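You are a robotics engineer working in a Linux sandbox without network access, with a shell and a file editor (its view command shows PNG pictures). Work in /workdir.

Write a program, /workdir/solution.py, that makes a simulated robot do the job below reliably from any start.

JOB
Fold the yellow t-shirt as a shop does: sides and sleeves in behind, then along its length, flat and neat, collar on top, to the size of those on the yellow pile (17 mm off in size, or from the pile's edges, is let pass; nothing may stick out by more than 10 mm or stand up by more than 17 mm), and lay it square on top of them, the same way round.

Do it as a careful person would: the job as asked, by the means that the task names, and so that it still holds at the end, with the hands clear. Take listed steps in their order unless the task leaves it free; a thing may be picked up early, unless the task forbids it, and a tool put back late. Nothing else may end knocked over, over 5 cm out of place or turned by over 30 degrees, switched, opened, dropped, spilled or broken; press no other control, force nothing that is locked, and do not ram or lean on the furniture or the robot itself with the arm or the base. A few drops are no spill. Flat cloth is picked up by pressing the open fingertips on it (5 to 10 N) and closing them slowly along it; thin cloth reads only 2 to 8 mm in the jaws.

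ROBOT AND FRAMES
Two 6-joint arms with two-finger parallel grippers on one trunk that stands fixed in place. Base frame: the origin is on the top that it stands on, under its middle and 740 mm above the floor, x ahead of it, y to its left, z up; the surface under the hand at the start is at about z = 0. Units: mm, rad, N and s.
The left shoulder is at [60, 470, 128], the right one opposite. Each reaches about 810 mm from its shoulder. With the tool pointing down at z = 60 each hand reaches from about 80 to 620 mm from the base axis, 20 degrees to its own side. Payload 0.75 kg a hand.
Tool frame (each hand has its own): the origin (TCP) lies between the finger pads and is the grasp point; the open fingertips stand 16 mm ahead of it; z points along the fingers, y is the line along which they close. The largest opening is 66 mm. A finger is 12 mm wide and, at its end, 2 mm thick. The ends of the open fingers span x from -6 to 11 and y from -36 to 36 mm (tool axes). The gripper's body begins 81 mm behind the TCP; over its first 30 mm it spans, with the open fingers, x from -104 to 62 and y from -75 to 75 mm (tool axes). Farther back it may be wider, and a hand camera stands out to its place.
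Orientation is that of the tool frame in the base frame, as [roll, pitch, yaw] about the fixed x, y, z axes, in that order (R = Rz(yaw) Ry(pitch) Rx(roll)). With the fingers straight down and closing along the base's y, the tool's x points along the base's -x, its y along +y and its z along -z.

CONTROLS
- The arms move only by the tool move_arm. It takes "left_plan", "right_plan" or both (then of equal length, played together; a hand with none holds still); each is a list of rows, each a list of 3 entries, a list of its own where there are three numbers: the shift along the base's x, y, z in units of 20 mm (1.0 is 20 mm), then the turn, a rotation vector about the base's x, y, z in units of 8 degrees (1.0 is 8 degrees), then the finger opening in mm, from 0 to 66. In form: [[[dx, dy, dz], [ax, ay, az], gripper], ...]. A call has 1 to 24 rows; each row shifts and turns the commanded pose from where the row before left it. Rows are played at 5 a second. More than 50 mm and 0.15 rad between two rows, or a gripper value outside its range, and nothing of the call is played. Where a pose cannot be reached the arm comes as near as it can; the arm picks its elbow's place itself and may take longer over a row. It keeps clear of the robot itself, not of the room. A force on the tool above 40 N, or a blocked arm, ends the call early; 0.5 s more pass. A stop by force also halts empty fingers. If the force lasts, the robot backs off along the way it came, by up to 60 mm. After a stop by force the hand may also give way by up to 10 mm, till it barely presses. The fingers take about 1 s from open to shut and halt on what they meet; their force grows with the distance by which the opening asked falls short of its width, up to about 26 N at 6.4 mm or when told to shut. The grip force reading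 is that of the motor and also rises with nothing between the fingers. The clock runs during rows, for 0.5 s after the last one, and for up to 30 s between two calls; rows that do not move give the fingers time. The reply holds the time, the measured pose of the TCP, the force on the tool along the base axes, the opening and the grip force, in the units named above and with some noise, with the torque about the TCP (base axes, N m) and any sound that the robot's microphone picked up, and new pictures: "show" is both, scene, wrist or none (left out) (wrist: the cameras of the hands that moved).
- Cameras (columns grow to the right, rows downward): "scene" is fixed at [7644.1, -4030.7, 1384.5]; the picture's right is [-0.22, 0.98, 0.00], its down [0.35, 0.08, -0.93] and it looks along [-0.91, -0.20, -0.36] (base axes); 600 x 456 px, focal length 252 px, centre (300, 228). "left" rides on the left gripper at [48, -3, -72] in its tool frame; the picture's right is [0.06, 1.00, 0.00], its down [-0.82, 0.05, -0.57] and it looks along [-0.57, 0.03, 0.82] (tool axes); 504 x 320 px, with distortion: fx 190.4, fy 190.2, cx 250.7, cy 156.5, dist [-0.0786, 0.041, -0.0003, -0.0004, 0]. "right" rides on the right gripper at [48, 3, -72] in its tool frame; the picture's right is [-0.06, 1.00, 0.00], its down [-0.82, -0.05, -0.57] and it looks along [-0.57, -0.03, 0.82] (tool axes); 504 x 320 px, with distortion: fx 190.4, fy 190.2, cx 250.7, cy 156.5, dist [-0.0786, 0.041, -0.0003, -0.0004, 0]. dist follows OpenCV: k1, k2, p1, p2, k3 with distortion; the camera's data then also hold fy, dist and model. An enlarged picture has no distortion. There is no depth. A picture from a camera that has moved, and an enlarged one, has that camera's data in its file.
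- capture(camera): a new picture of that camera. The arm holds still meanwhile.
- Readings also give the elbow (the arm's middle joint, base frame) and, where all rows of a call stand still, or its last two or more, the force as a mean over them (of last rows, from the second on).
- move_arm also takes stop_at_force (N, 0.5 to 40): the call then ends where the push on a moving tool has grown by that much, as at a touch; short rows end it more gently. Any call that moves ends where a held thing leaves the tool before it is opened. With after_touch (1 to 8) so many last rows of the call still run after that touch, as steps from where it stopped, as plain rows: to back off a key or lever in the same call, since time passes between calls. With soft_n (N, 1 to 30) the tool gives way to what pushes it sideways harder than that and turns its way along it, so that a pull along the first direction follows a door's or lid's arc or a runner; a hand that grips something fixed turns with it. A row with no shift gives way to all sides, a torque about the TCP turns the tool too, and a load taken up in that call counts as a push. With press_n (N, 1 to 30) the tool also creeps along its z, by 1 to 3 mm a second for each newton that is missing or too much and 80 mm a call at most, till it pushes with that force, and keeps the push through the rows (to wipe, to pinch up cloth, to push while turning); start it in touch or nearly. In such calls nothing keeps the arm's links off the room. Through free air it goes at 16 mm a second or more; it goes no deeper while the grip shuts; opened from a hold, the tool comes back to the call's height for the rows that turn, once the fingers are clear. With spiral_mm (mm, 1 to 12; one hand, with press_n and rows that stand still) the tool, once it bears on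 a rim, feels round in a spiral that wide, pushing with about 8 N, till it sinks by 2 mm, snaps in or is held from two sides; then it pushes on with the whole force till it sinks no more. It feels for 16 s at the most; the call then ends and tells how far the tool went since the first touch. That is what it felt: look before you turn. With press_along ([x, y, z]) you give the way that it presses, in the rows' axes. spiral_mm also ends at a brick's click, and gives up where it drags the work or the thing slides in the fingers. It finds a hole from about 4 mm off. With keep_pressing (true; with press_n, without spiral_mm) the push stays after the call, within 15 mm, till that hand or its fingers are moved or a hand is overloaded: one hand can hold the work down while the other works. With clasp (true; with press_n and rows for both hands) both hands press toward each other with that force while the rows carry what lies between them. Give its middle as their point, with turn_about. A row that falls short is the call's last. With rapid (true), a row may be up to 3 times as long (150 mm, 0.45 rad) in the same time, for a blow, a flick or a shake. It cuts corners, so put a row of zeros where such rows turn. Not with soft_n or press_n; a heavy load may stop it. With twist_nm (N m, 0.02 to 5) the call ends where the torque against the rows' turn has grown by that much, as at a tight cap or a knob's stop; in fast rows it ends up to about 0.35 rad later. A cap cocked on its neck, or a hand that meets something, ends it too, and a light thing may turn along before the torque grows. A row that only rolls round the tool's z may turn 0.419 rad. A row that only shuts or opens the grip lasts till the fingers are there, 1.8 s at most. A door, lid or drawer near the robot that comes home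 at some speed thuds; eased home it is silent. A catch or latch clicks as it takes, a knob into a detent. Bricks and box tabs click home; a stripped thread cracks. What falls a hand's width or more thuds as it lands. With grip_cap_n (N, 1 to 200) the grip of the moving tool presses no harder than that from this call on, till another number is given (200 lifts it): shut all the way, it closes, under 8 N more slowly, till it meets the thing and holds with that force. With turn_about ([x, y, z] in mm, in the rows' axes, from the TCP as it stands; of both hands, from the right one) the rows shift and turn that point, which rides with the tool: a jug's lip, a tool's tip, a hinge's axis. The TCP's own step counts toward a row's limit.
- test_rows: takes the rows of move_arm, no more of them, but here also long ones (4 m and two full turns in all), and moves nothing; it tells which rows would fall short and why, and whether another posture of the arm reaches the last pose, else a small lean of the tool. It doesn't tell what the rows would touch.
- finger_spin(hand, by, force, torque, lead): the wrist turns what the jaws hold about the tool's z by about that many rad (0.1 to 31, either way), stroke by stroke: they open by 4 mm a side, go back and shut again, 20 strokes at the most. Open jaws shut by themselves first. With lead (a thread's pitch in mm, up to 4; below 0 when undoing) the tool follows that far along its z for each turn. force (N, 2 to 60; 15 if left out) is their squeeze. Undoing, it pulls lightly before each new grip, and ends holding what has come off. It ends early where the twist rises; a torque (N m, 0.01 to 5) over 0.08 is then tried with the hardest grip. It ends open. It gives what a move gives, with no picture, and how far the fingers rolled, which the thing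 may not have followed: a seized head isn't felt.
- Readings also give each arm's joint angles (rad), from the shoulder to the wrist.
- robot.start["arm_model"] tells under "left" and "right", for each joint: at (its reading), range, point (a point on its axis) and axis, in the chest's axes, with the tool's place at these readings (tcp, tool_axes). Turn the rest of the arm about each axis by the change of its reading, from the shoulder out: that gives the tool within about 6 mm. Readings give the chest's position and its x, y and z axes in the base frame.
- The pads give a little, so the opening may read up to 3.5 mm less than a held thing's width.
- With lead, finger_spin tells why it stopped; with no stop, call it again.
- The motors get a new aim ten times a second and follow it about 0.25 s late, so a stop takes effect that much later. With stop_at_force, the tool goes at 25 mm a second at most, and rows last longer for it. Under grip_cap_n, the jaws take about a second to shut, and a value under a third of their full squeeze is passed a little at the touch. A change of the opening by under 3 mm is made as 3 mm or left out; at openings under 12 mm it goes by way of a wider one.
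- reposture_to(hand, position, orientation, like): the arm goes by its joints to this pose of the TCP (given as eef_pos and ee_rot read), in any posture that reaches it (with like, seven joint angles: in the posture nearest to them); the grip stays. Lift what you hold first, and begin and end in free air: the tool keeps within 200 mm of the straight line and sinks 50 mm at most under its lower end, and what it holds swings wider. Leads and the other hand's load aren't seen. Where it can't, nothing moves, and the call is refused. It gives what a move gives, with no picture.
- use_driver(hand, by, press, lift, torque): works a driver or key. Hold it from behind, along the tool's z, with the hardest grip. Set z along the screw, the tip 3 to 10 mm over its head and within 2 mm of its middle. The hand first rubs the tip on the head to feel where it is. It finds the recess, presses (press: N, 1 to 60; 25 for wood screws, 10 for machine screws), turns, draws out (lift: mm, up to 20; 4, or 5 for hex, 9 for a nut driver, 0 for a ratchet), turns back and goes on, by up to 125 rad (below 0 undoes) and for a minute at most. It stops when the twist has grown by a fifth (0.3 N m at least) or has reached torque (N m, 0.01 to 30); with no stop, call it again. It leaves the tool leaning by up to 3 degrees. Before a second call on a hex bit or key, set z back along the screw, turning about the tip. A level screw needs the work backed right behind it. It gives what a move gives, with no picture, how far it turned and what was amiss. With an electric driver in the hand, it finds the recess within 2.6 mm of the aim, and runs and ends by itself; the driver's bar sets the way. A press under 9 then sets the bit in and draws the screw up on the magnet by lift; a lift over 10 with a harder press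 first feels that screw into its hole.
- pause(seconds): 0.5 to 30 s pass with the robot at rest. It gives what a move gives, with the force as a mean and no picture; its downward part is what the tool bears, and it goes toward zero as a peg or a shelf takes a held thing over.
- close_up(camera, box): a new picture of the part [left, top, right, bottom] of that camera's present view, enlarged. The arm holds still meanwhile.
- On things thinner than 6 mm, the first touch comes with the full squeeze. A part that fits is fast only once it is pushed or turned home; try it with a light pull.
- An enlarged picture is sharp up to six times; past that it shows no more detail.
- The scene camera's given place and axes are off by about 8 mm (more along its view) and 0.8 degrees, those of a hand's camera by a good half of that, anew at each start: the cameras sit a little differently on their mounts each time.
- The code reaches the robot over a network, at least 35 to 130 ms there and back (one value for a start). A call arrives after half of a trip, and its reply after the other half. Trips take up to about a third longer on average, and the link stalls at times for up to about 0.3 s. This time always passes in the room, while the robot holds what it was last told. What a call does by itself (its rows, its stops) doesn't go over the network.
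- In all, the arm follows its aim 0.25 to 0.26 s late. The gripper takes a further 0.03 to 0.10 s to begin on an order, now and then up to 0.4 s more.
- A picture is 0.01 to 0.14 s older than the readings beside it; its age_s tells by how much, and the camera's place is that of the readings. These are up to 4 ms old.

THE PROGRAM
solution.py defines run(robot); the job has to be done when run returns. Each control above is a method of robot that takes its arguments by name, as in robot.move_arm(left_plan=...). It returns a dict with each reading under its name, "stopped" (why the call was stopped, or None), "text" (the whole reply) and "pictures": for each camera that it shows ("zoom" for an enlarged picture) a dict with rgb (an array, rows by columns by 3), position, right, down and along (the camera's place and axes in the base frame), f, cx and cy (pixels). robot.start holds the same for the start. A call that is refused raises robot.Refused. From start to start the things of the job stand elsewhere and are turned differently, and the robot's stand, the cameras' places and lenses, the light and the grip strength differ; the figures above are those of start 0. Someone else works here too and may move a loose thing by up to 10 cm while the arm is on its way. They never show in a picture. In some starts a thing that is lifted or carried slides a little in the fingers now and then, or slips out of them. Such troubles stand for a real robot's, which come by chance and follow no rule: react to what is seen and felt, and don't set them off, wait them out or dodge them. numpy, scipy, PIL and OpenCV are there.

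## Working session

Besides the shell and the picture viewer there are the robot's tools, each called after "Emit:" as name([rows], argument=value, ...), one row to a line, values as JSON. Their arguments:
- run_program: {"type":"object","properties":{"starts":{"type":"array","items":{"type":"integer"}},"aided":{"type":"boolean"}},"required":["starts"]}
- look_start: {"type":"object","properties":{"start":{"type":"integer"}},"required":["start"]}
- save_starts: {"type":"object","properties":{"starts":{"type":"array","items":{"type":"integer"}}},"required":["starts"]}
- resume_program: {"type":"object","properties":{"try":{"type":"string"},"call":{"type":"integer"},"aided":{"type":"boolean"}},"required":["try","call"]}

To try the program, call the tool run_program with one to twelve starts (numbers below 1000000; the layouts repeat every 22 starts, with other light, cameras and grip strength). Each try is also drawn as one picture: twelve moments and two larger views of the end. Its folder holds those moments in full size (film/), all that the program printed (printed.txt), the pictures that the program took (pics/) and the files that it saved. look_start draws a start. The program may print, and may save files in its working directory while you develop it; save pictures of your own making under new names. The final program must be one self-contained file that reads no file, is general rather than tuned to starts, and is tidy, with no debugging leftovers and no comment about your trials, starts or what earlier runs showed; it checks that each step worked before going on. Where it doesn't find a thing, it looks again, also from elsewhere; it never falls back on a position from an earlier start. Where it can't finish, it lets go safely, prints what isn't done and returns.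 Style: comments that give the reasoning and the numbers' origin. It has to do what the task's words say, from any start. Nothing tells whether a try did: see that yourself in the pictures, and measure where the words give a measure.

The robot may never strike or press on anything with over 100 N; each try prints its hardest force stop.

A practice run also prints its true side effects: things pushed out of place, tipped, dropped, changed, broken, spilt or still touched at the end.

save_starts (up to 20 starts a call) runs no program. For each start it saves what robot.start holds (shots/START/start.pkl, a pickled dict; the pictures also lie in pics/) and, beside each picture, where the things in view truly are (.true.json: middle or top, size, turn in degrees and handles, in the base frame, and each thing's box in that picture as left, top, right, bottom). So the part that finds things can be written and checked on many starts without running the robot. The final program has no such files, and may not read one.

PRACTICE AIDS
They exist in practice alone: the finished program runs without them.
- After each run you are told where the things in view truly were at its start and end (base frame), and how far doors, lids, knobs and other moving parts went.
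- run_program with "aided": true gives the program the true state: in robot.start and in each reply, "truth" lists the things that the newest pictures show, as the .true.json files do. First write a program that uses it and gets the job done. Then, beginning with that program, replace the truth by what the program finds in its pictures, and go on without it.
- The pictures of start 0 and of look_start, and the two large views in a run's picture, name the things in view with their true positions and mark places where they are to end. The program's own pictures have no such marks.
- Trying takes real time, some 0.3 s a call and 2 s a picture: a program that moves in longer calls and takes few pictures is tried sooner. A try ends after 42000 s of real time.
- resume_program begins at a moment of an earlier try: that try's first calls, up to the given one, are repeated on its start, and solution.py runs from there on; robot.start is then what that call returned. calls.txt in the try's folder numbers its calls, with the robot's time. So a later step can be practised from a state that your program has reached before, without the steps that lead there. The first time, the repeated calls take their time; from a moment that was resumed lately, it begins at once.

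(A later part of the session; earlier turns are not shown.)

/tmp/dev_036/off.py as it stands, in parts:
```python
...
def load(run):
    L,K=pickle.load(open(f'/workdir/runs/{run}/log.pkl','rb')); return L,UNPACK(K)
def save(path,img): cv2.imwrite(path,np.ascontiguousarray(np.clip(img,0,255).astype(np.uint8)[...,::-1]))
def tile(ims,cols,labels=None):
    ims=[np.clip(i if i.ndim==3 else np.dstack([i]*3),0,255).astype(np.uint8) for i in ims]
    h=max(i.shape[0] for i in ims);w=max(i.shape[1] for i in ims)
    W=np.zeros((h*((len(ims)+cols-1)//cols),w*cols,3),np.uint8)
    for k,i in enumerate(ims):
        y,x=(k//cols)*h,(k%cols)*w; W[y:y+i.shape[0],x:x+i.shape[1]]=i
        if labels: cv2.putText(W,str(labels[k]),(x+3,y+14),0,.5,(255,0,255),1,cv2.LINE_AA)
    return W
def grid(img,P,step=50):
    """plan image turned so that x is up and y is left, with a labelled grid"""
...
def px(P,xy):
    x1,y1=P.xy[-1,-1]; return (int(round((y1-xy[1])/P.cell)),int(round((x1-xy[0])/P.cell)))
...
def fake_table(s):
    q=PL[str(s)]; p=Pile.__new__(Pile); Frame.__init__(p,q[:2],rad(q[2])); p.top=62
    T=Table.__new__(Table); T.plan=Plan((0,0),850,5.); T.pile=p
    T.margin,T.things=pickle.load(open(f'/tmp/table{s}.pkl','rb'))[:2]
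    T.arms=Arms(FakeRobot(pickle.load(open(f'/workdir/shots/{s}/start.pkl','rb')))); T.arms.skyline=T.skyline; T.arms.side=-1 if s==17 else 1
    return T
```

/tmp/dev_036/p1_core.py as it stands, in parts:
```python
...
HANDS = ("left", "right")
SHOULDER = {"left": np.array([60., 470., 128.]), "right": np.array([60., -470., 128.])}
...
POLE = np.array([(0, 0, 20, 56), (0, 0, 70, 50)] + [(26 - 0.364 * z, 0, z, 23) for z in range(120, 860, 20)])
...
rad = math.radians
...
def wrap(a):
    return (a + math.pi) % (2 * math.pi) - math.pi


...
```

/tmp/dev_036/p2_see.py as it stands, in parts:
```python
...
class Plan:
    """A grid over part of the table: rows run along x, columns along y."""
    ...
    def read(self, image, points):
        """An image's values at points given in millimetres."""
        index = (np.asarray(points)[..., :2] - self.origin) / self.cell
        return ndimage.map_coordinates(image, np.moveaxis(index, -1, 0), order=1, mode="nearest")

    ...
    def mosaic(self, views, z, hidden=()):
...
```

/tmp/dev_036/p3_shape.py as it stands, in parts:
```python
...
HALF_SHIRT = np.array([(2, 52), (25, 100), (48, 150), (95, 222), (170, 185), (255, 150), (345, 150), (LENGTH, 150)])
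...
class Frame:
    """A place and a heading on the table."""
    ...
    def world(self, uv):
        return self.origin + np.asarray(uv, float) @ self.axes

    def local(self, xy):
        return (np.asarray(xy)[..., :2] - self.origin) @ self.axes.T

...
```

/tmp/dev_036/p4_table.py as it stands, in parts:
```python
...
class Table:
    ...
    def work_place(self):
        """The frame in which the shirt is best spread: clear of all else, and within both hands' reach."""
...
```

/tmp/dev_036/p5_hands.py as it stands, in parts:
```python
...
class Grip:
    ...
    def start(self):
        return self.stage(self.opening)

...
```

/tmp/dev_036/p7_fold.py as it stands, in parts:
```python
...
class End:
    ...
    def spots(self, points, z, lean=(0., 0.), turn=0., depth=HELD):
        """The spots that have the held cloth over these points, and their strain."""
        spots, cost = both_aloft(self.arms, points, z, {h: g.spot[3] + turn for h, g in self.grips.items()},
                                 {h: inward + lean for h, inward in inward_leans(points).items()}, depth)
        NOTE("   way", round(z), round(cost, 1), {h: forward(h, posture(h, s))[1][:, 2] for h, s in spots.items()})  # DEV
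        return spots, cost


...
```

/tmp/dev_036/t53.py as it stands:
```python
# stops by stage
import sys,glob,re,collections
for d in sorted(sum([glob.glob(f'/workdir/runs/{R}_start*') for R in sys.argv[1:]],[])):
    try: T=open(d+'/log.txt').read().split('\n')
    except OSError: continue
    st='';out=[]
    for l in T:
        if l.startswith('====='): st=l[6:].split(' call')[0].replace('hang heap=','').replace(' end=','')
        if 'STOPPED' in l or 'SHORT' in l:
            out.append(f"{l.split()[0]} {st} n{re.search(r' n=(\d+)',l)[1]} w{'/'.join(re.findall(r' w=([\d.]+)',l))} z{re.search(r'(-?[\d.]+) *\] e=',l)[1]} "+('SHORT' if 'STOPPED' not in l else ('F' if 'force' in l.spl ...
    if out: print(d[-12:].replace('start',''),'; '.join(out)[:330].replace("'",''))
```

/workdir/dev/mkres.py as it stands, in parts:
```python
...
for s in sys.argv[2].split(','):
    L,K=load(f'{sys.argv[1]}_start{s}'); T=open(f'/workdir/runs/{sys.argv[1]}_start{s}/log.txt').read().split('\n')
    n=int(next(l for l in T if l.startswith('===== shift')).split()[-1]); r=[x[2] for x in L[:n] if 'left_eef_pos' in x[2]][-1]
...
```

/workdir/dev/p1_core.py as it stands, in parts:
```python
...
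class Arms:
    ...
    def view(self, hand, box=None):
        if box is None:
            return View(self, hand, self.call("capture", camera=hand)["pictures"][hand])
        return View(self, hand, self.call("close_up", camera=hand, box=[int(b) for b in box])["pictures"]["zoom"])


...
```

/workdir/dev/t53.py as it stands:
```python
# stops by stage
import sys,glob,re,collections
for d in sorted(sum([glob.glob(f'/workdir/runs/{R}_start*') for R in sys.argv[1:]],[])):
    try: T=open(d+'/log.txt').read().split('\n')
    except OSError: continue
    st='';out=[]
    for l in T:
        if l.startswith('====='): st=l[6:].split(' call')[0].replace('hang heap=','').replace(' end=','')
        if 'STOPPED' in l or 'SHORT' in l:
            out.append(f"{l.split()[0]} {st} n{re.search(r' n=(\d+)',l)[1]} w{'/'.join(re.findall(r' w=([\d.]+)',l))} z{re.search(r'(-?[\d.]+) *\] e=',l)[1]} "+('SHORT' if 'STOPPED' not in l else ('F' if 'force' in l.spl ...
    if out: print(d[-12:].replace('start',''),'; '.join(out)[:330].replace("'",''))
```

```bash
cd /workdir/dev && python3 t53.py 036 | cut -c1-200 | head -40; cat t40.py t46.py
```

```text
036_342 #273 stack n14 w6.7/7.2 z110.6 SHORT; #274 stack n1 w6.7/7.2 z110.5 SHORT; #275 stack n1 w6.7/7.2 z110.5 SHORT; #276 stack n1 w6.7/7.2 z110.5 SHORT
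# t40.py RUN s[:a:b],s... [cols] [cell]: the 'seen' list as plan pictures
from off import *
R=sys.argv[1]; ims=[];lab=[]; cols=int(sys.argv[3]) if len(sys.argv)>3 else 8; cell=float(sys.argv[4]) if len(sys.argv)>4 else 2.5
def enh(m,k=1.0,s=16):
    g=m[...,:2].mean(2); return m*(1+k*(g-cv2.GaussianBlur(g,(0,0),s))/np.maximum(g,30))[...,None]
for a in sys.argv[2].split(','):
    s,*r=a.split(':'); L,K=load(f'{R}_start{s}'); S=list(enumerate(K['seen']))
    if len(r)==2: S=S[int(r[0] or 0):int(r[1] or 999)]
    elif len(r)==1: S=[S[int(i)] for i in r[0].split('+')]
    for i,e in S:
        o=e['outline']; c=(o.max(0)+o.min(0))/2
        P=Plan(c,np.array([285,255]) if cell>1.2 else np.array([255,190]) if cell>.9 else np.array([160,150]),cell)
        im=marks(grid(enh(P.mosaic(e['views'],e['z'])[0],1,20/cell)*.95,P,200),P,e['T'])
        for p in o[::2]: cv2.circle(im,px(P,p),0,(0,120,0))
        ims.append(im); lab.append(f"{s}.{i} {e['stage'].replace('hang heap=','')} c{e['call']}")
    if '-r' in sys.argv:
        while len(ims)%cols: ims.append(np.zeros((2,2,3))); lab.append('')
save('/tmp/a.png',tile(ims,cols,lab))
# t46.py RUN s,...: first strip, last strip, packet indices for t40
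from off import *
R=sys.argv[1]; out=[[],[],[],[]]
for s in sys.argv[2].split(','):
    st=[l.split()[2] for l in open(f'/workdir/runs/{R}_start{s}/log.txt') if l.startswith('seen')]
    last=lambda *n: max([i for i,x in enumerate(st) if x in n],default=None)
    for o,i in zip(out,(last('hang'),last('side'),last('side','smooth'),last('length'))):
        if i is not None: o.append(f'{s}:{i}')
print(','.join(out['flat side strip packet'.split().index(sys.argv[3])]))
```

```bash
cd /workdir/dev && S=331,338,345,349,346,332; python3 t40.py 036 $(python3 t46.py 036 $S flat),$(python3 t46.py 036 $S side),$(python3 t46.py 036 $S packet) 6 2.0
```

```text
(no output)
```

View /tmp/a.png

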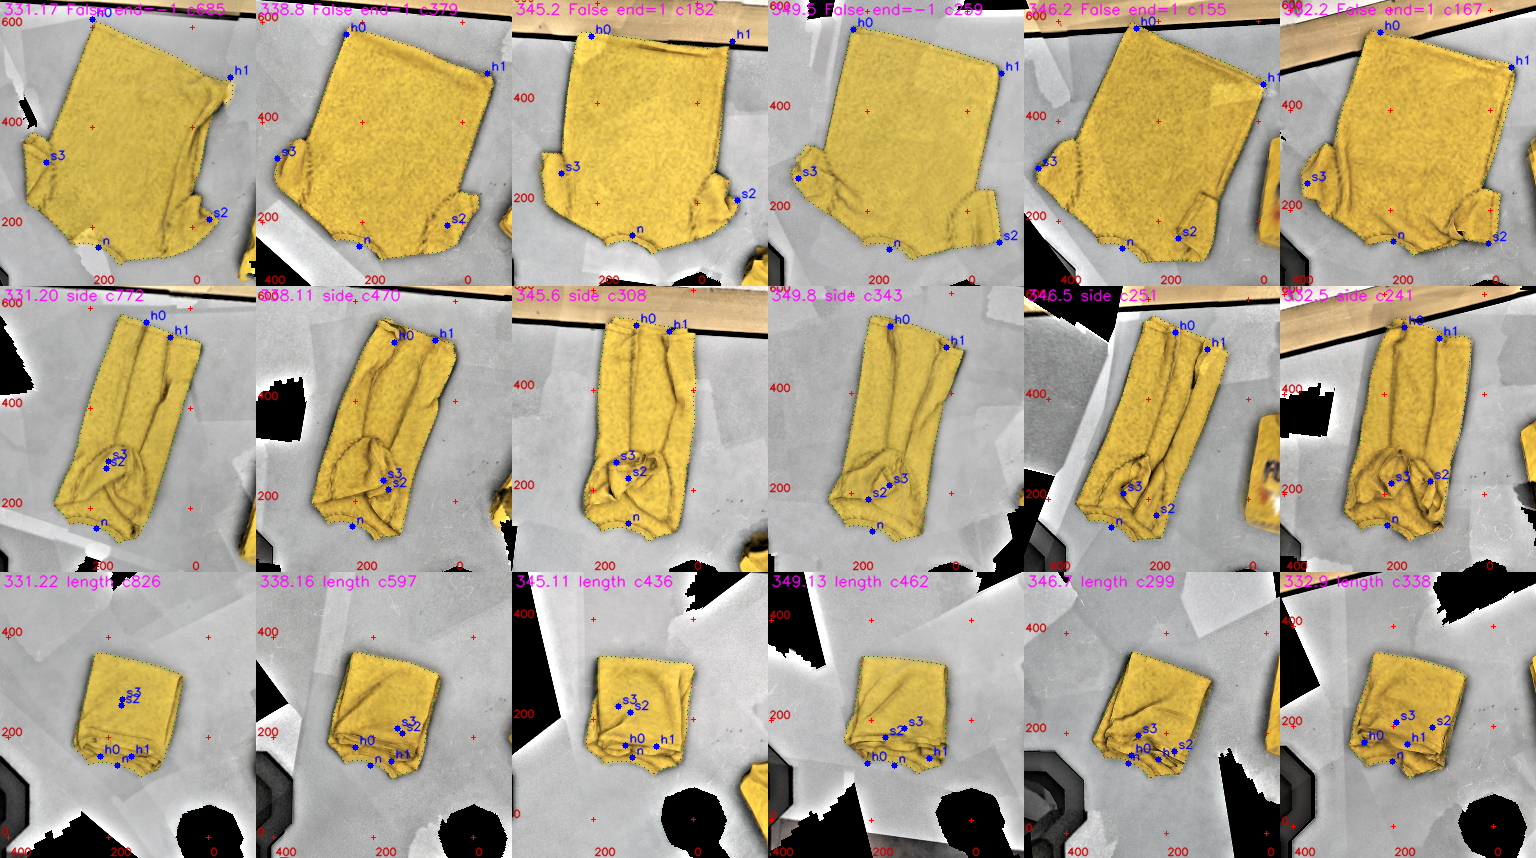

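```bash
cd /workdir/dev && python3 - <<'E'
from off import *
L,K=load('036_start331')
print(K['final_T']); print(K['pile_T']); print(K['seen'][17]['T'])
E
cat /workdir/runs/036_start342/log.txt | sed -n '/===== stack/,/^laid/p' | cut -c1-250 | tail -32
```

```text
{'name': 'yellow t-shirt', 'centre': [190.0, -207.0, 74.0], 'corners': [[120.0, -92.0, 75.0], [71.0, -255.0, 77.0], [270.0, -326.0, 85.0], [320.0, -148.0, 65.0]], 'top_z': 94.0, 'own_corners': [[290.0, -189.0, 71.0], [254.0, -283.0, 68.0], [235.0, -209.0, 81.0], [210.0, -203.0, 82.0]], 'lies_open': 0.3, 'neck': [307.0, -238.0, 64.0]}
{'name': 'folded yellow t-shirt', 'centre': [197.0, -209.0, 52.0], 'size': [189.0, 229.0, 21.0], 'yaw': -109.0, 'tilt': 0, 'foot_top_z': [42.0, 62.0]}
{'name': 'yellow t-shirt', 'centre': [348.0, 129.0, 6.0], 'corners': [[256.0, 333.0, 16.0], [155.0, 27.0, 4.0], [503.0, -75.0, 12.0], [616.0, 199.0, 2.0]], 'top_z': 35.0, 'own_corners': [[616.0, 199.0, 2.0], [501.0, -76.0, 2.0], [217.0, -35.0, 3.0], [330.0, 291.0, 21.0]], 'lies_open': 0.89, 'neck': [160.0, 187.0, 2.0]}
   way 35 0.1 {'right': array([ 0.1 ,  0.45, -0.89]), 'left': array([-0.1 , -0.57, -0.81])}
#270 t=273.4 wall=1912  |l n=2 [342.7 165.9  32. ] e=[-2. -1. -3.] w=6.7 Fz=-4.5 |r n=2 [318.   51.5  33. ] e=[-1.  1. -2.] w=7.7 Fz=-2.0
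lifted [6.7, 7.7]
grips {'left': array([189.7 ,  66.95]), 'right': array([198.53, -65.05])} -1.2911247020348633 229.4913332939378
   way 228 0.0 {'left': array([ 0.23, -0.46, -0.86]), 'right': array([ 0.1 ,  0.49, -0.87])}
   way 138 0.1 {'right': array([-0.05,  0.5 , -0.87]), 'left': array([-0.43, -0.44, -0.79])}
   way 286 0.1 {'right': array([ 0.14,  0.44, -0.89]), 'left': array([-0.25, -0.5 , -0.83])}
   way 286 0.1 {'left': array([-0.04, -0.46, -0.89]), 'right': array([ 0.17,  0.46, -0.87])}
   way 286 0.0 {'left': array([ 0.26, -0.59, -0.76]), 'right': array([ 0.1 ,  0.49, -0.87])}
   way 228 0.0 {'left': array([ 0.23, -0.46, -0.86]), 'right': array([ 0.1 ,  0.49, -0.87])}
#271 t=278.8 wall=2002  |l n=24 [ 221.3 -133.7  226.3] e=[-0. -2. -2.] w=6.7 Fz=-12.3 |r n=24 [ 236.9 -248.5  230.9] e=[1. 2. 3.] w=7.4 Fz=4.9
hang [[191.0, 16.0], [145.0, 2.0]] 27.0 [6.7, 7.4] [[144.0, 62.0, 226.0], [141.0, -54.0, 231.0]]
   way 206 0.1 {'left': array([ 0.31, -0.42, -0.86]), 'right': array([ 0.07,  0.56, -0.83])}
   way 174 0.4 {'left': array([ 0.39, -0.4 , -0.83]), 'right': array([-0.03,  0.5 , -0.86])}
   way 142 0.4 {'left': array([ 0.21, -0.53, -0.82]), 'right': array([ 0.34,  0.5 , -0.79])}
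   way 107 0.4 {'left': array([ 0.09, -0.41, -0.91]), 'right': array([ 0.26,  0.5 , -0.82])}
#273 t=282.4 wall=2080  |l n=14 [  34.  -162.3  110.6] e=[4. 0. 4.] w=6.7 Fz=-5.4 |r n=14 [  39.2 -284.2  108.6] e=[-0. -1.  2.] w=7.2 Fz=7.1 SHORT row 14 (row 14: the arm would meet the robot's body; short by 6.0 mm and 0.017 rad)
#274 t=283.2 wall=2104  |l n=1 [  33.5 -162.2  110.5] e=[4. 0. 4.] w=6.7 Fz=-4.0 |r n=1 [  37.6 -283.6  103.1] e=[-2. -0. -4.] w=7.2 Fz=6.8 SHORT row 1 (row 1: the arm would meet the robot's body; short by 7.0 mm and 0.017 rad)
#275 t=283.9 wall=2125  |l n=1 [  33.5 -162.2  110.5] e=[4. 0. 4.] w=6.7 Fz=-4.2 |r n=1 [  39.7 -282.9  102.5] e=[ 0.  0. -5.] w=7.2 Fz=3.4 SHORT row 1 (row 1: the arm would meet the robot's body; short by 7.0 mm and 0.017 rad)
#276 t=284.7 wall=2147  |l n=1 [  33.5 -162.2  110.5] e=[4. 0. 4.] w=6.7 Fz=-3.7 |r n=1 [  39.3 -282.9  106.6] e=[ 0.  0. -0.] w=7.2 Fz=-9.0 SHORT row 1 (row 1: the arm would meet the robot's body; short by 7.0 mm and 0.017 rad)
hang [[122.0, 18.0], [10.0, 5.0]] 38.0 [6.7, 7.2] [[-46.0, 64.0, 111.0], [-59.0, -56.0, 107.0]]
   way 86 1.0 {'left': array([-0.19, -0.42, -0.89]), 'right': array([ 0.18,  0.5 , -0.85])}
   way 78 1.0 {'left': array([-0.14, -0.32, -0.94]), 'right': array([ 0.18,  0.5 , -0.85])}
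#278 t=287.3 wall=2211  |l n=9 [   6.5 -165.4   84.7] e=[-1. -1.  7.] w=6.7 Fz=4.3 |r n=9 [  12.8 -284.9   82.4] e=[-2.  2.  4.] w=7.2 Fz=7.5
hang [[114.0, 21.0], [-13.0, 8.0]] 61.0 [6.7, 7.2] [[-73.0, 65.0, 85.0], [-86.0, -54.0, 82.0]]
#280 t=290.2 wall=2257  |l n=11 [ -34.2 -174.   188.4] e=[-2. -2. -3.] w=41.8 Fz=7.1 |r n=11 [ -28.4 -289.1  193.5] e=[-3.  3.  2.] w=42.2 Fz=-6.4
#281 t=292.4 wall=2259  |l n=8 [ 57.4  69.8 460.2] e=[-0. -8.  1.] w=41.8 Fz=9.1 |r n=8 [ -52.3 -340.5  343.2] e=[-2.  5.  4.] w=42.2 Fz=-10.9
#282 t=293.6 wall=2260 rapid |l n=3 [ 38.6 282.7 393.8] e=[-3. -7.  8.] w=65.8 Fz=10.2 |r n=3 [-101.2 -375.9  389.6] e=[-4.  4.  4.] w=66.0 Fz=-11.2
#283 t=295.0 wall=2262 rapid |r n=4 [  38.2 -187.9  253.5] e=[-1.  2.  2.] w=66.0 Fz=5.5
#285 t=296.1 wall=2264 rapid |r n=2 [  59.3 -202.4  238.2] e=[-1. -0. -0.] w=66.0 Fz=-6.9
#287 t=297.2 wall=2265 rapid |r n=2 [  81.7 -212.7  236.4] e=[-3.  3.  3.] w=66.0 Fz=2.7
laid top 96.0 local [[98.0, 110.0], [-107.0, 97.0], [-107.0, -86.0], [118.0, -68.0]] own [[67.0, 66.0], [34.0, -53.0], [13.0, -12.0], [43.0, -27.0]] neck [119.  28.]
```

View /workdir/runs/036_start345/film.png

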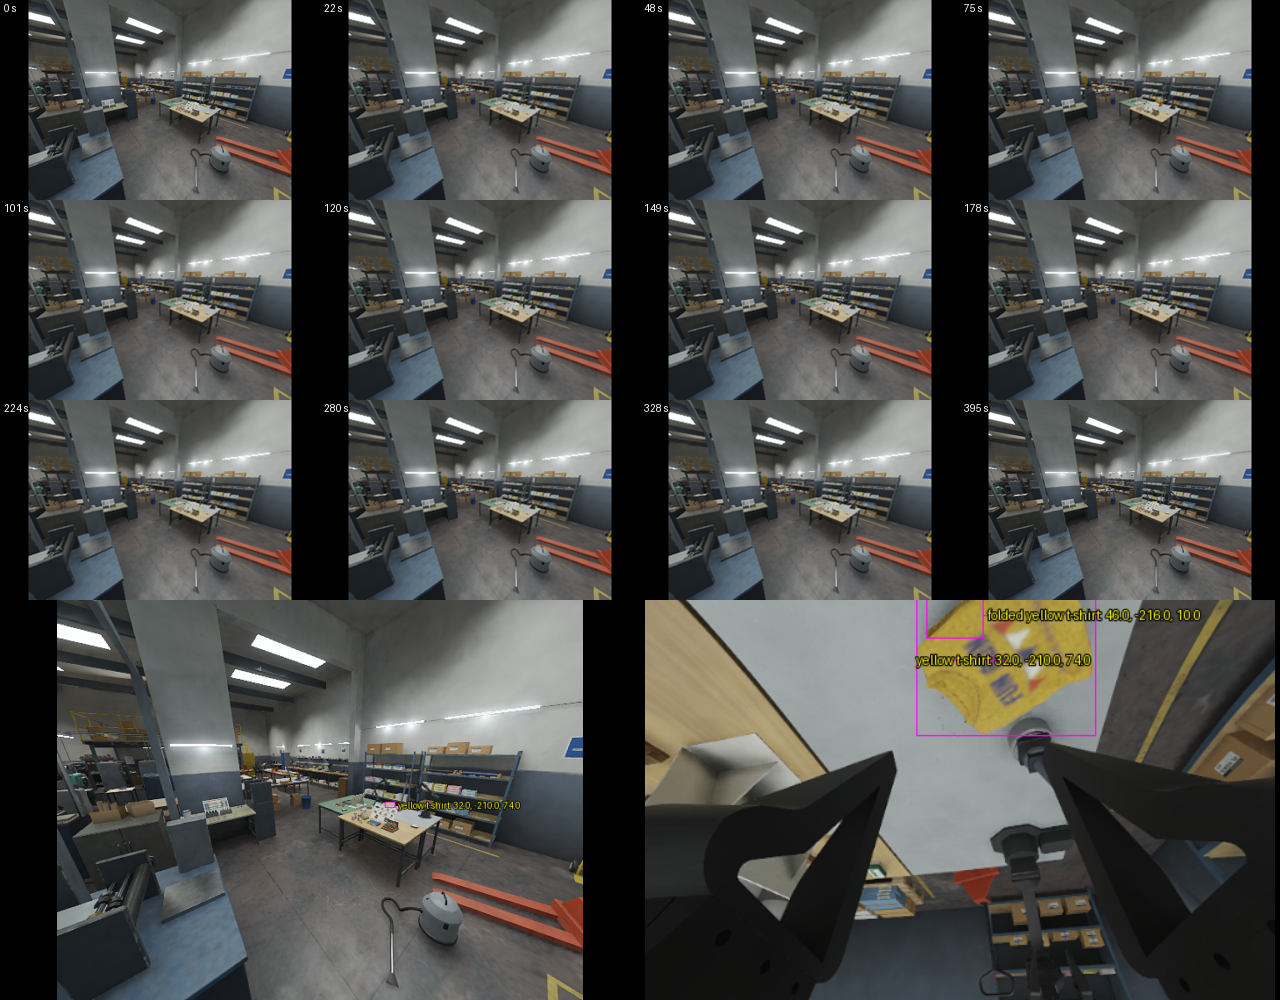

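```bash
cd /workdir/dev && python3 t40.py 036 331:3:18,340:14:22,333:12:20 8 2.7; grep -E "^doubts|^flaw" ../runs/036_start331/log.txt | cut -c1-100 | sed -E 's/([0-9]\.[0-9]{2})[0-9]+/\1/g' | tr '\n' ';'
```

```text
doubts 1.75 1.89 1 16;flaw 3.13 2.08 [129.36 179.19] [0. 0.] 26;doubts 1.61 0.64 1 7;flaw 0.82 0.84 [198.46 162.04] [182.2  126.82] 0;doubts 0.65 0.32 1 -1;doubts 1.56 1.46 1 96;flaw 4.72 2.02 [135.4  242.12] [0. 0.] 48;doubts 1.57 1.02 1 -173;flaw 4.56 1.64 [278.06 131.21] [0. 0.] 1043;doubts 1.27 0.93 1 72;flaw 3.69 1.85 [256.62 174.47] [0. 0.] 55;doubts 1.44 0.96 1 -176;flaw 3.85 1.92 [124.06 264.75] [0. 0.] 990;doubts 1.49 1.31 1 77;flaw 3.45 1.58 [ 92.19 296.68] [0. 0.] 691;doubts 1.23 0.95 1 94;flaw 3.95 1.66 [192.27 210.08] [0. 0.] 0;doubts 1.29 1.06 1 180;flaw 3.04 1.53 [237.08 143.44] [0. 0.] 2098;doubts 1.18 1.45 -1 -11;flaw 2.02 2.16 [183.88 272.16] [0. 0.] 0;doubts 1.67 0.51 1 179;flaw 0.99 0.58 [220.51 244.07] [173.54 128.02] 0;doubts 0.45 0.31 1 96;flaw 0.60 0.68 [213.52 207.24] [167.76 141.86] 0;
```

View /tmp/a.png

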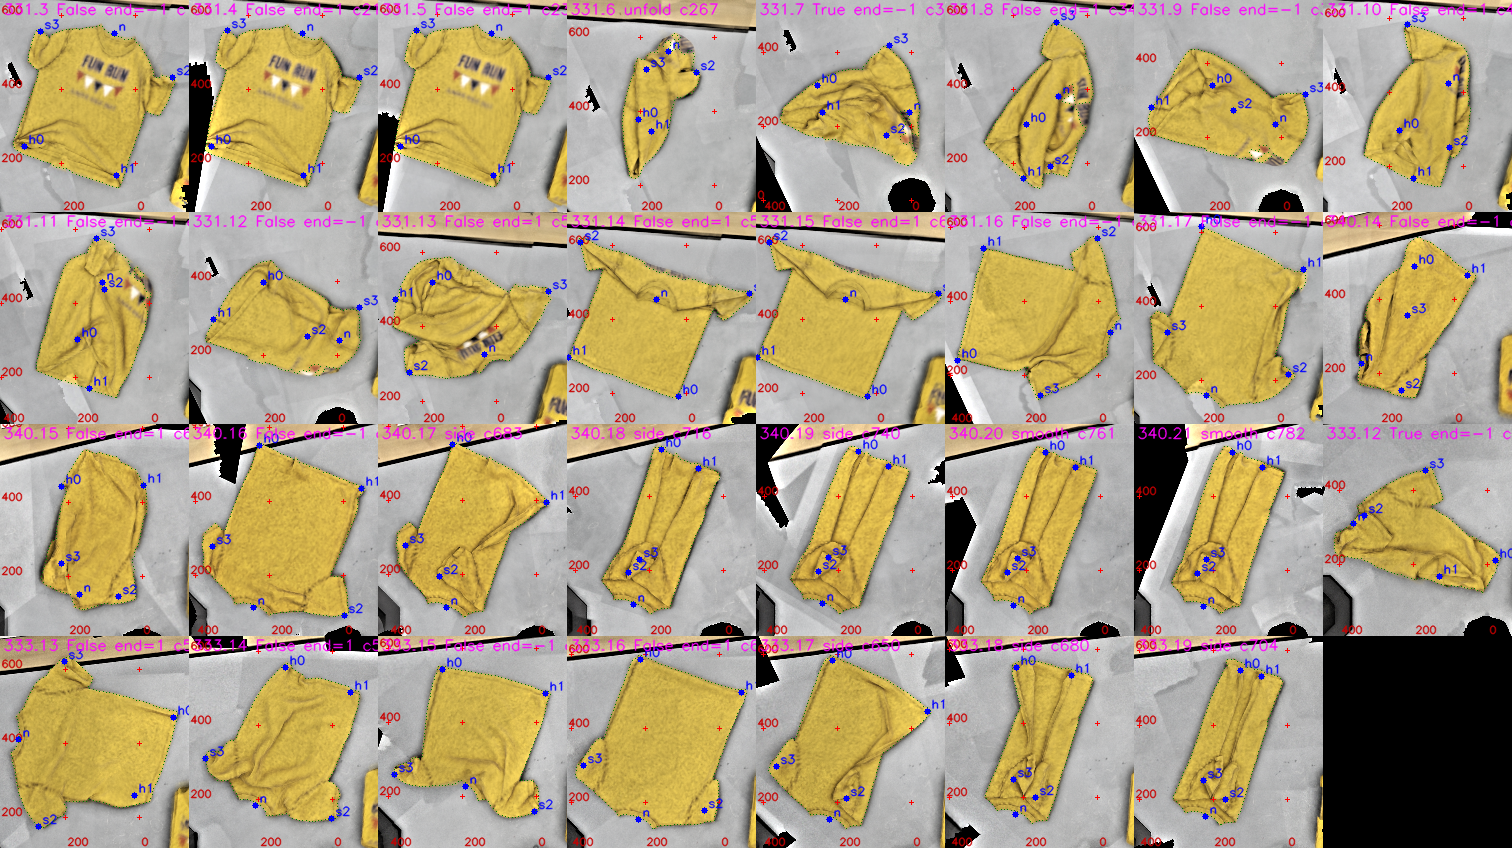

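```bash
cd /workdir/dev && ls ../runs | awk -F'start' '$2%22==17'; grep -E "work place|^hold|TIGHT|=====|^grip |way|rest" /tmp/dry/17/log.txt | cut -c1-190 | sed 's/np.float64//g;s/array//g' | head -70; grep -n "def fake_table" -A22 off.py
```

```text
007_start17
009_start17
013_start17
work place ((37.3), ([-90.,   0.]), -178)
hold -1 -36 {'left': ([ -39. , -105.5]), 'right': ([  79.5, -257. ])} {'left': (10.786583031039518), 'right': (2.622114746343895)}
===== hang heap=True end=-1 call 75
rest [45.  0.] 226.13666424414157 -35
work place ((37.2), ([-90.,   0.]), -178)
===== side call 113
===== side call 139
===== side call 167
===== side call 193
===== length call 225
grip right [-486.6   -74.68    0.      1.96   -0.14    0.6 ] 2.3947167657845
grip left [-490.65   46.06    0.     -1.88   -0.15   -0.8 ] 3.6278504749566203
TIGHT arms 98 pole 186 intrusion 6 joints 0.02
   way 35 0.0 {'left': ([-0.23, -0.63, -0.74]), 'right': ([-0.17,  0.56, -0.81])}
   way 105 0.0 {'left': ([-0.03, -0.47, -0.88]), 'right': ([-0.07,  0.46, -0.88])}
   way 160 0.0 {'left': ([-0.08, -0.47, -0.88]), 'right': ([-0.13,  0.46, -0.88])}
   way 60 0.0 {'left': ([-0.15, -0.47, -0.87]), 'right': ([-0.2 ,  0.45, -0.87])}
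   way 24 0.0 {'left': ([-0.18, -0.47, -0.86]), 'right': ([-0.22,  0.45, -0.86])}
===== stack call 256
grip right [-279.21  -74.11    0.      1.61    0.1     0.  ] 0.18637824570468503
grip left [-283.05   53.47    0.     -1.65    0.08   -0.36] 0.8253691173277689
   way 35 0.1 {'left': ([ 0.01, -0.45, -0.89]), 'right': ([-0.08,  0.56, -0.83])}
   way 223 5.0 {'right': ([ 0.58,  0.65, -0.49]), 'left': ([-0.1 , -0.48, -0.87])}
   way 135 0.1 {'left': ([ 0.21, -0.44, -0.87]), 'right': ([ 0.3 ,  0.51, -0.8 ])}
   way 280 0.1 {'left': ([ 0.01, -0.45, -0.89]), 'right': ([-0.01,  0.57, -0.82])}
   way 280 1.0 {'right': ([ 0.37,  0.65, -0.67]), 'left': ([ 0.04, -0.45, -0.89])}
   way 280 16.7 {'right': ([ 0.56,  0.71, -0.43]), 'left': ([-0.1 , -0.48, -0.87])}
   way 223 5.0 {'right': ([ 0.58,  0.65, -0.49]), 'left': ([-0.1 , -0.48, -0.87])}
TIGHT arms 33 pole -11 intrusion 0 joints 0.17 14/20r[-159.   82.  277.]p-2i0 15/20r[-137.  102.  277.]p-11i0 16/20r[-114.  122.  277.]p-11i0 17/20r[-92. 142. 277.]p-1i0
   way 201 33.3 {'right': ([-0.43,  0.61, -0.66]), 'left': ([-0.15, -0.42, -0.89])}
   way 172 31.1 {'right': ([-0.23,  0.62, -0.75]), 'left': ([-0.23, -0.34, -0.91])}
   way 142 33.3 {'right': ([-0.61,  0.67, -0.42]), 'left': ([-0.34, -0.44, -0.83])}
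   way 107 33.4 {'right': ([-0.55,  0.7 , -0.46]), 'left': ([-0.26, -0.5 , -0.83])}
TIGHT arms 36 pole -35 intrusion 0 joints 0.01 2/27r[-85. 143. 216.]p-4i0 3/27r[-78. 145. 214.]p-18i0 4/27r[-70. 146. 213.]p-28i0 5/27r[-63. 147. 212.]p-35i0 6/27r[-56. 149. 210.]p-27i0 7/27
   way 86 33.5 {'right': ([-0.48,  0.72, -0.49]), 'left': ([-0.18, -0.49, -0.85])}
   way 78 33.9 {'right': ([-0.48,  0.72, -0.49]), 'left': ([-0.06, -0.44, -0.89])}
===== pat call 282
===== pat call 299
52:def fake_table(s):
53-    q=PL[str(s)]; p=Pile.__new__(Pile); Frame.__init__(p,q[:2],rad(q[2])); p.top=62
54-    T=Table.__new__(Table); T.plan=Plan((0,0),850,5.); T.pile=p
55-    T.margin,T.things=pickle.load(open(f'/tmp/table{s}.pkl','rb'))[:2]
56-    T.arms=Arms(FakeRobot(pickle.load(open(f'/workdir/shots/{s}/start.pkl','rb')))); T.arms.skyline=T.skyline; T.arms.side=-1 if s==17 else 1
57-    return T
```

```bash
cd /workdir/dev && python3 - <<'E'
from off import *
L,K=load('013_start17'); print(K.keys())
T=fake_table(17); d=pickle.load(open('/tmp/table17.pkl','rb')); print(len(d))
vs=K.get('chart') or K.get('views')
print(type(vs), len(vs) if vs else None)
P=Plan((0,0),np.array([800,800]),2.)
if vs:
    m=P.mosaic(vs,0)[0]; im=grid(m,P,100)
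    for p in P.xy[np.abs(T.plan.read(T.margin,P.xy))<1.5][::3]: cv2.circle(im,px(P,p),0,(0,255,0))
    F=T.work_place()
    h=np.vstack([HALF_SHIRT,HALF_SHIRT[::-1]*[1,-1]]); cv2.polylines(im,[np.array([px(P,p) for p in F.world(h)])],True,(0,0,255))
    save('/tmp/a.png',im)
s=pickle.load(open('/workdir/shots/17/start.pkl','rb')); print({k:s[k] for k in s if 'eef' in k or 'chest' in k})
print([(t['name'],t['centre']) for t in json.load(open('/workdir/shots/17/pics/000_scene.true.json'))['things'] if np.abs(t['centre'][:2]).max()<900])
E
```

```text
dict_keys(['survey', 'scan', 'first'])
4
<class 'NoneType'> None
{'left_eef_pos': [395.9, 469.3, 255.4], 'right_eef_pos': [316.2, -468.0, 260.7], 'chest position': [-0.1, 0.1, 128.2], 'chest axes': [[1.0, -0.0002, 0.0], [0.0002, 1.0, 0.0], [0.0, 0.0, 1.0]]}
[]
```

View /tmp/a.png

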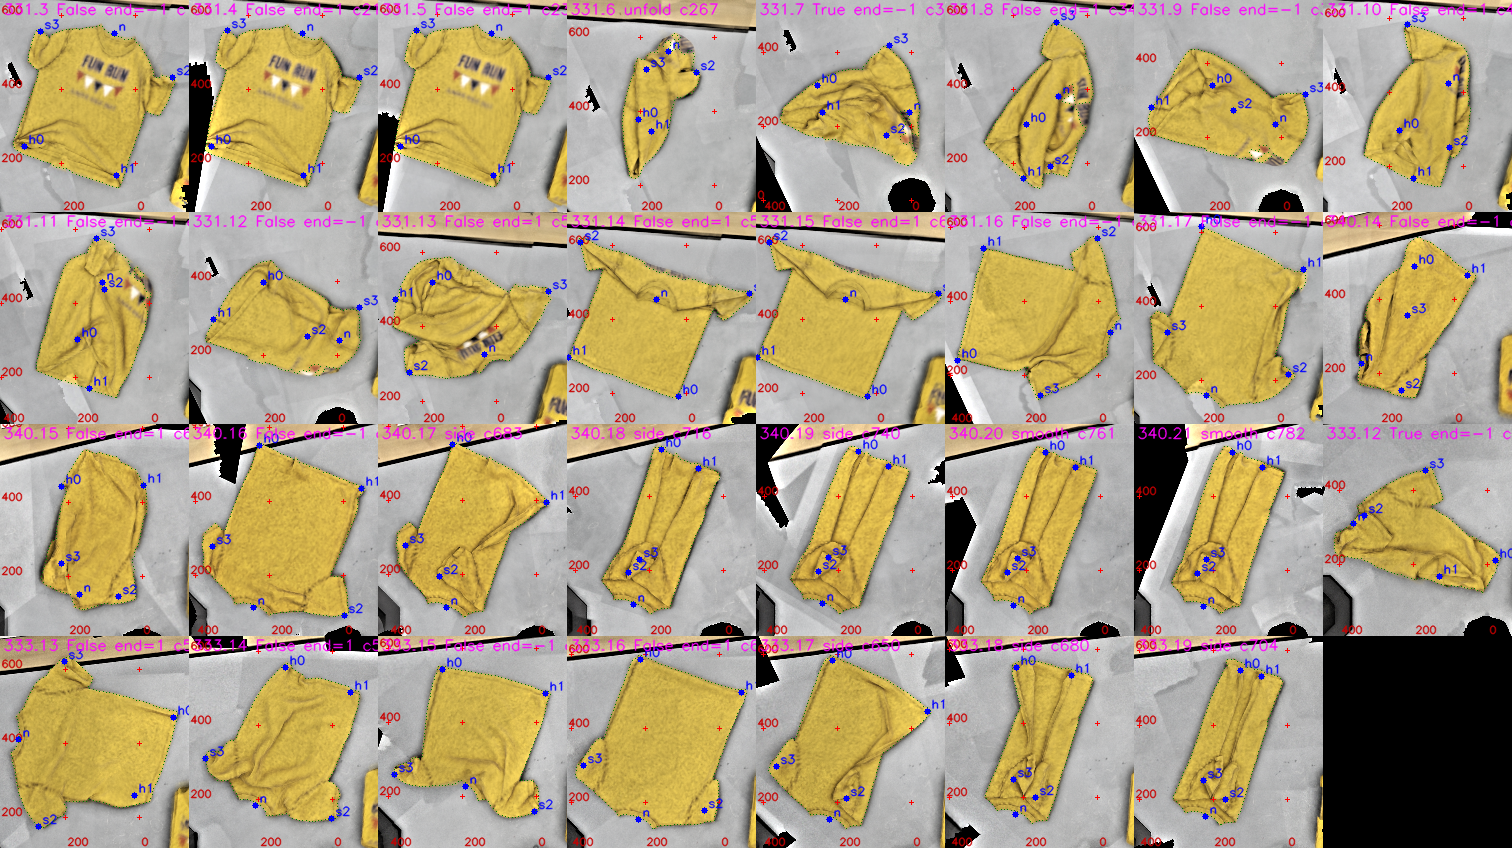

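```bash
cd /workdir/dev && python3 - <<'E'
from off import *
L,K=load('013_start17')
T=fake_table(17)
vs=K['survey']+K['scan']
P=Plan((-100,0),np.array([650,750]),2.)
m=P.mosaic(vs,0)[0]; im=grid(m,P,100)
for p in P.xy[np.abs(T.plan.read(T.margin,P.xy))<1.5][::3]: cv2.circle(im,px(P,p),0,(0,255,0))
F=T.work_place()
h=np.vstack([HALF_SHIRT,HALF_SHIRT[::-1]*[1,-1]]); cv2.polylines(im,[np.array([px(P,p) for p in F.world(h)])],True,(0,0,255))
cv2.polylines(im,[np.array([px(P,p) for p in T.pile.spots(0,(2,2))[[0,1,3,2]]])],True,(255,0,255))
for hh in HANDS: cv2.circle(im,px(P,SHOULDER[hh]),6,(255,0,0),2)
for b in POLE[::4]: cv2.circle(im,px(P,b),int(b[3]/2),(0,255,255))
save('/tmp/a.png',im)
E
```

```text
(no output)
```

View /tmp/a.png

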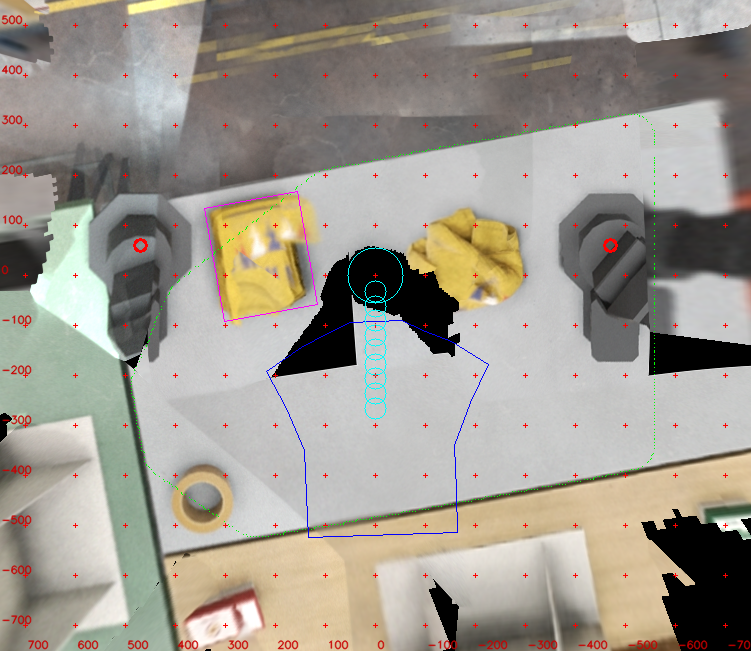

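```bash
cd /workdir/dev && cat > t55.py <<'E'
# skew at laying against what is known before
from off import *
import ast
rows=[]
for d in sorted(glob.glob('/workdir/runs/0[3-9]*_start*')):
    if int(d.split('/')[-1][:3])<int(sys.argv[1]) or not os.path.exists(d+'/log.txt'): continue
    txt=open(d+'/log.txt').read()
    for m in re.finditer(r'^grips .*?^laid[^\n]*',txt,re.S|re.M):
        pre=txt[:m.start()]; b=m[0]
        num=lambda s:[float(x) for x in re.findall(r'-?\d+\.?\d*(?:e-?\d+)?',s)]
        try:
            g=num(b.split('\n')[0]); pk=num(re.findall(r'^packet.*',pre,re.M)[-1]); sn=num(re.findall(r'^seen.*',pre,re.M)[-1])
        except IndexError: continue
        F=Frame(pk[:2],pk[2]); neck=F.local(sn[-3:-1])
        st=pre[pre.rfind('===== stack'):]
        pin={h:F.local(num(re.findall(r"^pinched \{'%s.*"%h,st,re.M)[-1])[:2]) for h in HANDS}
        H=[num(l) for l in re.findall(r'^hang.*',b,re.M)]; l=num(b.split('\n')[-1])
        c=np.array(l[1:9]).reshape(4,2); c=c[np.argsort(c[:,0])]
        off=re.search(r"'off': \(([^)]*)",txt)
        if off and num(off[1])[2]: continue
        tp=re.findall(r'^true pile.*',st,re.M); ep=num(re.findall(r'^pile.*',pre,re.M)[-1])
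        r=[g[0]-g[2],pin['left'][0]-pin['right'][0],(pin['left'][1]+pin['right'][1]-g[1]-g[3])/2,neck[1],math.degrees(wrap(rad(ep[2])-pk[2])),H[0][1]-(H[0][8]+H[0][11])/2,H[0][9]-H[0][12],(H[0][8]+H[0][11])/2,H[1][1],H[-1][7]-H[-1][10],c[:2,1].mean(),c[2:,1].mean(),l[-1]]
        rows.append(r); print(d[-12:].replace('start',''),int(d.split('start')[1])%22,np.round(r).astype(int))
R=np.array(rows); print('du dupinch dv neck0 turn | hangneck dz hangmid neck2 dutips | foldv collarv neck'); print(R.mean(0),R.std(0),sep='\n'); print(np.corrcoef(R.T)[[5,10,11,12]].round(2))
for y in (10,11,12):
  for cols in ([1],[1,2],[1,2,3],[1,2,3,4],[1,2,3,6,7],[5,7]):
    X=np.c_[R[:,cols],np.ones(len(R))]; k=np.linalg.lstsq(X,R[:,y],rcond=None)[0]; print(y,cols,k,(R[:,y]-X@k).std().round(1))
E
python3 t55.py 32
```

```text
032_286 0 [ -5 -11   9   6  48   8  -4   2  11   2   0   6  10]
032_288 2 [ -7  -9   9   9  22   4  -4   2   3   7   0 -12  -4]
032_290 4 [ -2  -5   9   6  35   3  -1  -4  -3  -3 -12   7   7]
032_295 9 [ 0 -2  8  8  1 20 -6 -1  6  3 -4 -5  4]
032_296 10 [-1 -1  7 15  5 10 -6 -2 22  4 -6 -4 18]
032_297 11 [-2 -1  5  7 -3 16 -5 -2  7  1 -1 -3  7]
032_298 12 [-2 -8  9  4 20 13 -6  1 21 -6 -4 28 35]
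032_299 13 [  6   4   5   3 -18  14  -3   3  11  -4  -2   2   8]
032_300 14 [ 11   6   6   3  35 -14  -7   0  12 -15  -2  20  19]
032_301 15 [-10 -12  10  -4  32  -9  -7   0  -6   4  -6   2   3]
032_305 19 [ 4  3  6  3 21  2 -8  0 15 -9 -7 22 27]
032_307 21 [  1  -1  10   8  18   8  -1   2  29 -15  -6  26  46]
033_313 5 [ -2  -3  10   2 -17   5  -6   3   2   5  18  29  30]
033_322 14 [-14 -19   9   1  36  14  -8   6  21   6   3  18  24]
033_323 15 [  3   4   8  -8  28 -30  -6   4 -22  21   3   4 -24]
033_326 18 [ 9 -4  7 -4 50 -2 -1  2 -6  5  4 -8 -3]
033_329 21 [-6 -9  6  2 27 -6 -4  4 -8 24 -4 -7 -3]
036_331 1 [ 3  0 11 -4 -6 14 -8  2  7  3  1  6  9]
036_333 3 [ -1   4  10  -5  12 -23  -5   1  -5   4  -4   4 -10]
036_334 4 [ -2   1   5   4  32 -10  -3   2  -8   9  -2  -8  -7]
036_338 8 [ -1  -1   7  -2 -22   7  -8   2   9   7   0  10  11]
036_340 10 [-5 -4 10 -4 12  0 -6  3  4  6 -2 17  6]
036_340 10 [-11 -12  10  -6  12   6  -5   2  -2   8  -2  -4  -1]
036_341 11 [-3 -7  8 -2  3  3 -8 -1 -1 13  0 -4 -7]
036_342 12 [ -9 -10   6   2  25  12  -5   4  18  13   6  21  28]
036_345 15 [-8 -8  7  2 33 -2 -5  5  2 17  0 -4  6]
036_346 16 [-2 -9  9 11  9 15 -5  4 22  6 -2 30 36]
036_349 19 [ 0 -4  3  1 10 -4 -7  4 14  8  4 14 20]
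036_351 21 [-3 -7  7  1 27  8 -1  3  0 21  0  4  9]
du dupinch dv neck0 turn | hangneck dz hangmid neck2 dutips | foldv collarv neck
[-2.03 -4.34  7.76  1.98 16.78  2.9  -5.14  1.69  6.03  5.   -1.05  7.34 10.51]
[ 5.55  5.83  1.91  5.46 18.41 11.49  2.18  2.13 11.35  9.26  5.28 12.56 15.5 ]
[[-0.18 -0.36  0.07  0.52 -0.36  1.    0.01 -0.04  0.66 -0.22 -0.    0.17  0.55]
 [-0.04 -0.1  -0.04 -0.28 -0.2  -0.   -0.19  0.55 -0.11  0.33  1.    0.17  0.05]
 [ 0.09  0.03  0.17  0.06 -0.13  0.17 -0.23  0.22  0.6  -0.45  0.17  1.    0.81]
 [ 0.   -0.15  0.05  0.46 -0.14  0.55 -0.06  0.11  0.88 -0.54  0.05  0.81  1.  ]]
10 [1] [-0.09 -1.43] 5.3
10 [1, 2] [-0.11 -0.21  0.08] 5.2
10 [1, 2, 3] [-0.14 -0.37 -0.3   1.85] 5.0
10 [1, 2, 3, 4] [-0.24 -0.46 -0.32 -0.09  3.56] 4.8
10 [1, 2, 3, 6, 7] [ 0.04 -0.1  -0.08 -0.34  1.31 -3.88] 4.3
10 [5, 7] [ 0.01  1.36 -3.37] 4.4
11 [1] [0.06 7.59] 12.6
11 [1, 2] [ 0.19  1.33 -2.13] 12.3
11 [1, 2, 3] [ 0.22  1.46  0.23 -3.47] 12.3
11 [1, 2, 3, 4] [ 0.12  1.38  0.21 -0.08 -1.91] 12.2
11 [1, 2, 3, 6, 7] [  0.53   1.93   0.7   -1.58   2.19 -18.52] 11.1
11 [5, 7] [0.19 1.32 4.56] 12.1
12 [1] [-0.39  8.81] 15.3
12 [1, 2] [-0.38  0.08  8.25] 15.3
12 [1, 2, 3] [-0.24  0.84  1.35  0.27] 13.5
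12 [1, 2, 3, 4] [-0.43  0.69  1.31 -0.15  3.24] 13.3
12 [1, 2, 3, 6, 7] [  0.08   1.32   1.82  -1.42   2.29 -14.23] 12.5
12 [5, 7] [0.75 0.96 6.71] 12.8
```

```bash
cd /workdir/runs && ls 036_start342/pics | wc -l; ls 036_start342/pics | tail -8; python3 - <<'E'
import re,glob,cv2,numpy as np
ims=[]
for s in (342,346,333):
    t=open(f'/workdir/runs/036_start{s}/log.txt').read()
    ns=[int(m[1])+1 for m in re.finditer(r'^#(\d+)[^\n]*\nhang \[',t,re.M)]
    print(s,ns,[glob.glob(f'/workdir/runs/036_start{s}/pics/{n:03d}_*png') for n in ns])
E
```

```text
344
355_right.json
355_right.png
374_right.json
374_right.png
376_right.json
376_right.png
378_right.json
378_right.png
342 [272, 277, 279] [['/workdir/runs/036_start342/pics/272_right.png'], ['/workdir/runs/036_start342/pics/277_zoom.png'], ['/workdir/runs/036_start342/pics/279_left.png']]
346 [319, 321, 323] [[], ['/workdir/runs/036_start346/pics/321_zoom.png'], ['/workdir/runs/036_start346/pics/323_right.png']]
333 [753, 755, 757] [[], ['/workdir/runs/036_start333/pics/755_left.png'], []]
```

```bash
cd /workdir/dev && cat > t56.py <<'E'
from off import *
ims=[]
for s in sys.argv[2].split(','):
    d=f'/workdir/runs/{sys.argv[1]}_start{s}'; t=open(d+'/log.txt').read(); L=pickle.load(open(d+'/log.pkl','rb'))[0]
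    ns=[int(m[1])+1 for m in re.finditer(r'^#(\d+)[^\n]*\nhang \[',t,re.M)]
    caps=[i+1 for i,l in enumerate(L) if l[0] in('capture','close_up')]; P=sorted(glob.glob(d+'/pics/*.png'))
    print(len(caps),len(P))
    for n in ns[-3:]: ims.append(cv2.imread(P[caps.index(n)-len(caps)])[...,::-1])
save('/tmp/a.png',tile(ims,3))
E
python3 t56.py 036 342,346,333
```

```text
169 172
207 210
477 480
```

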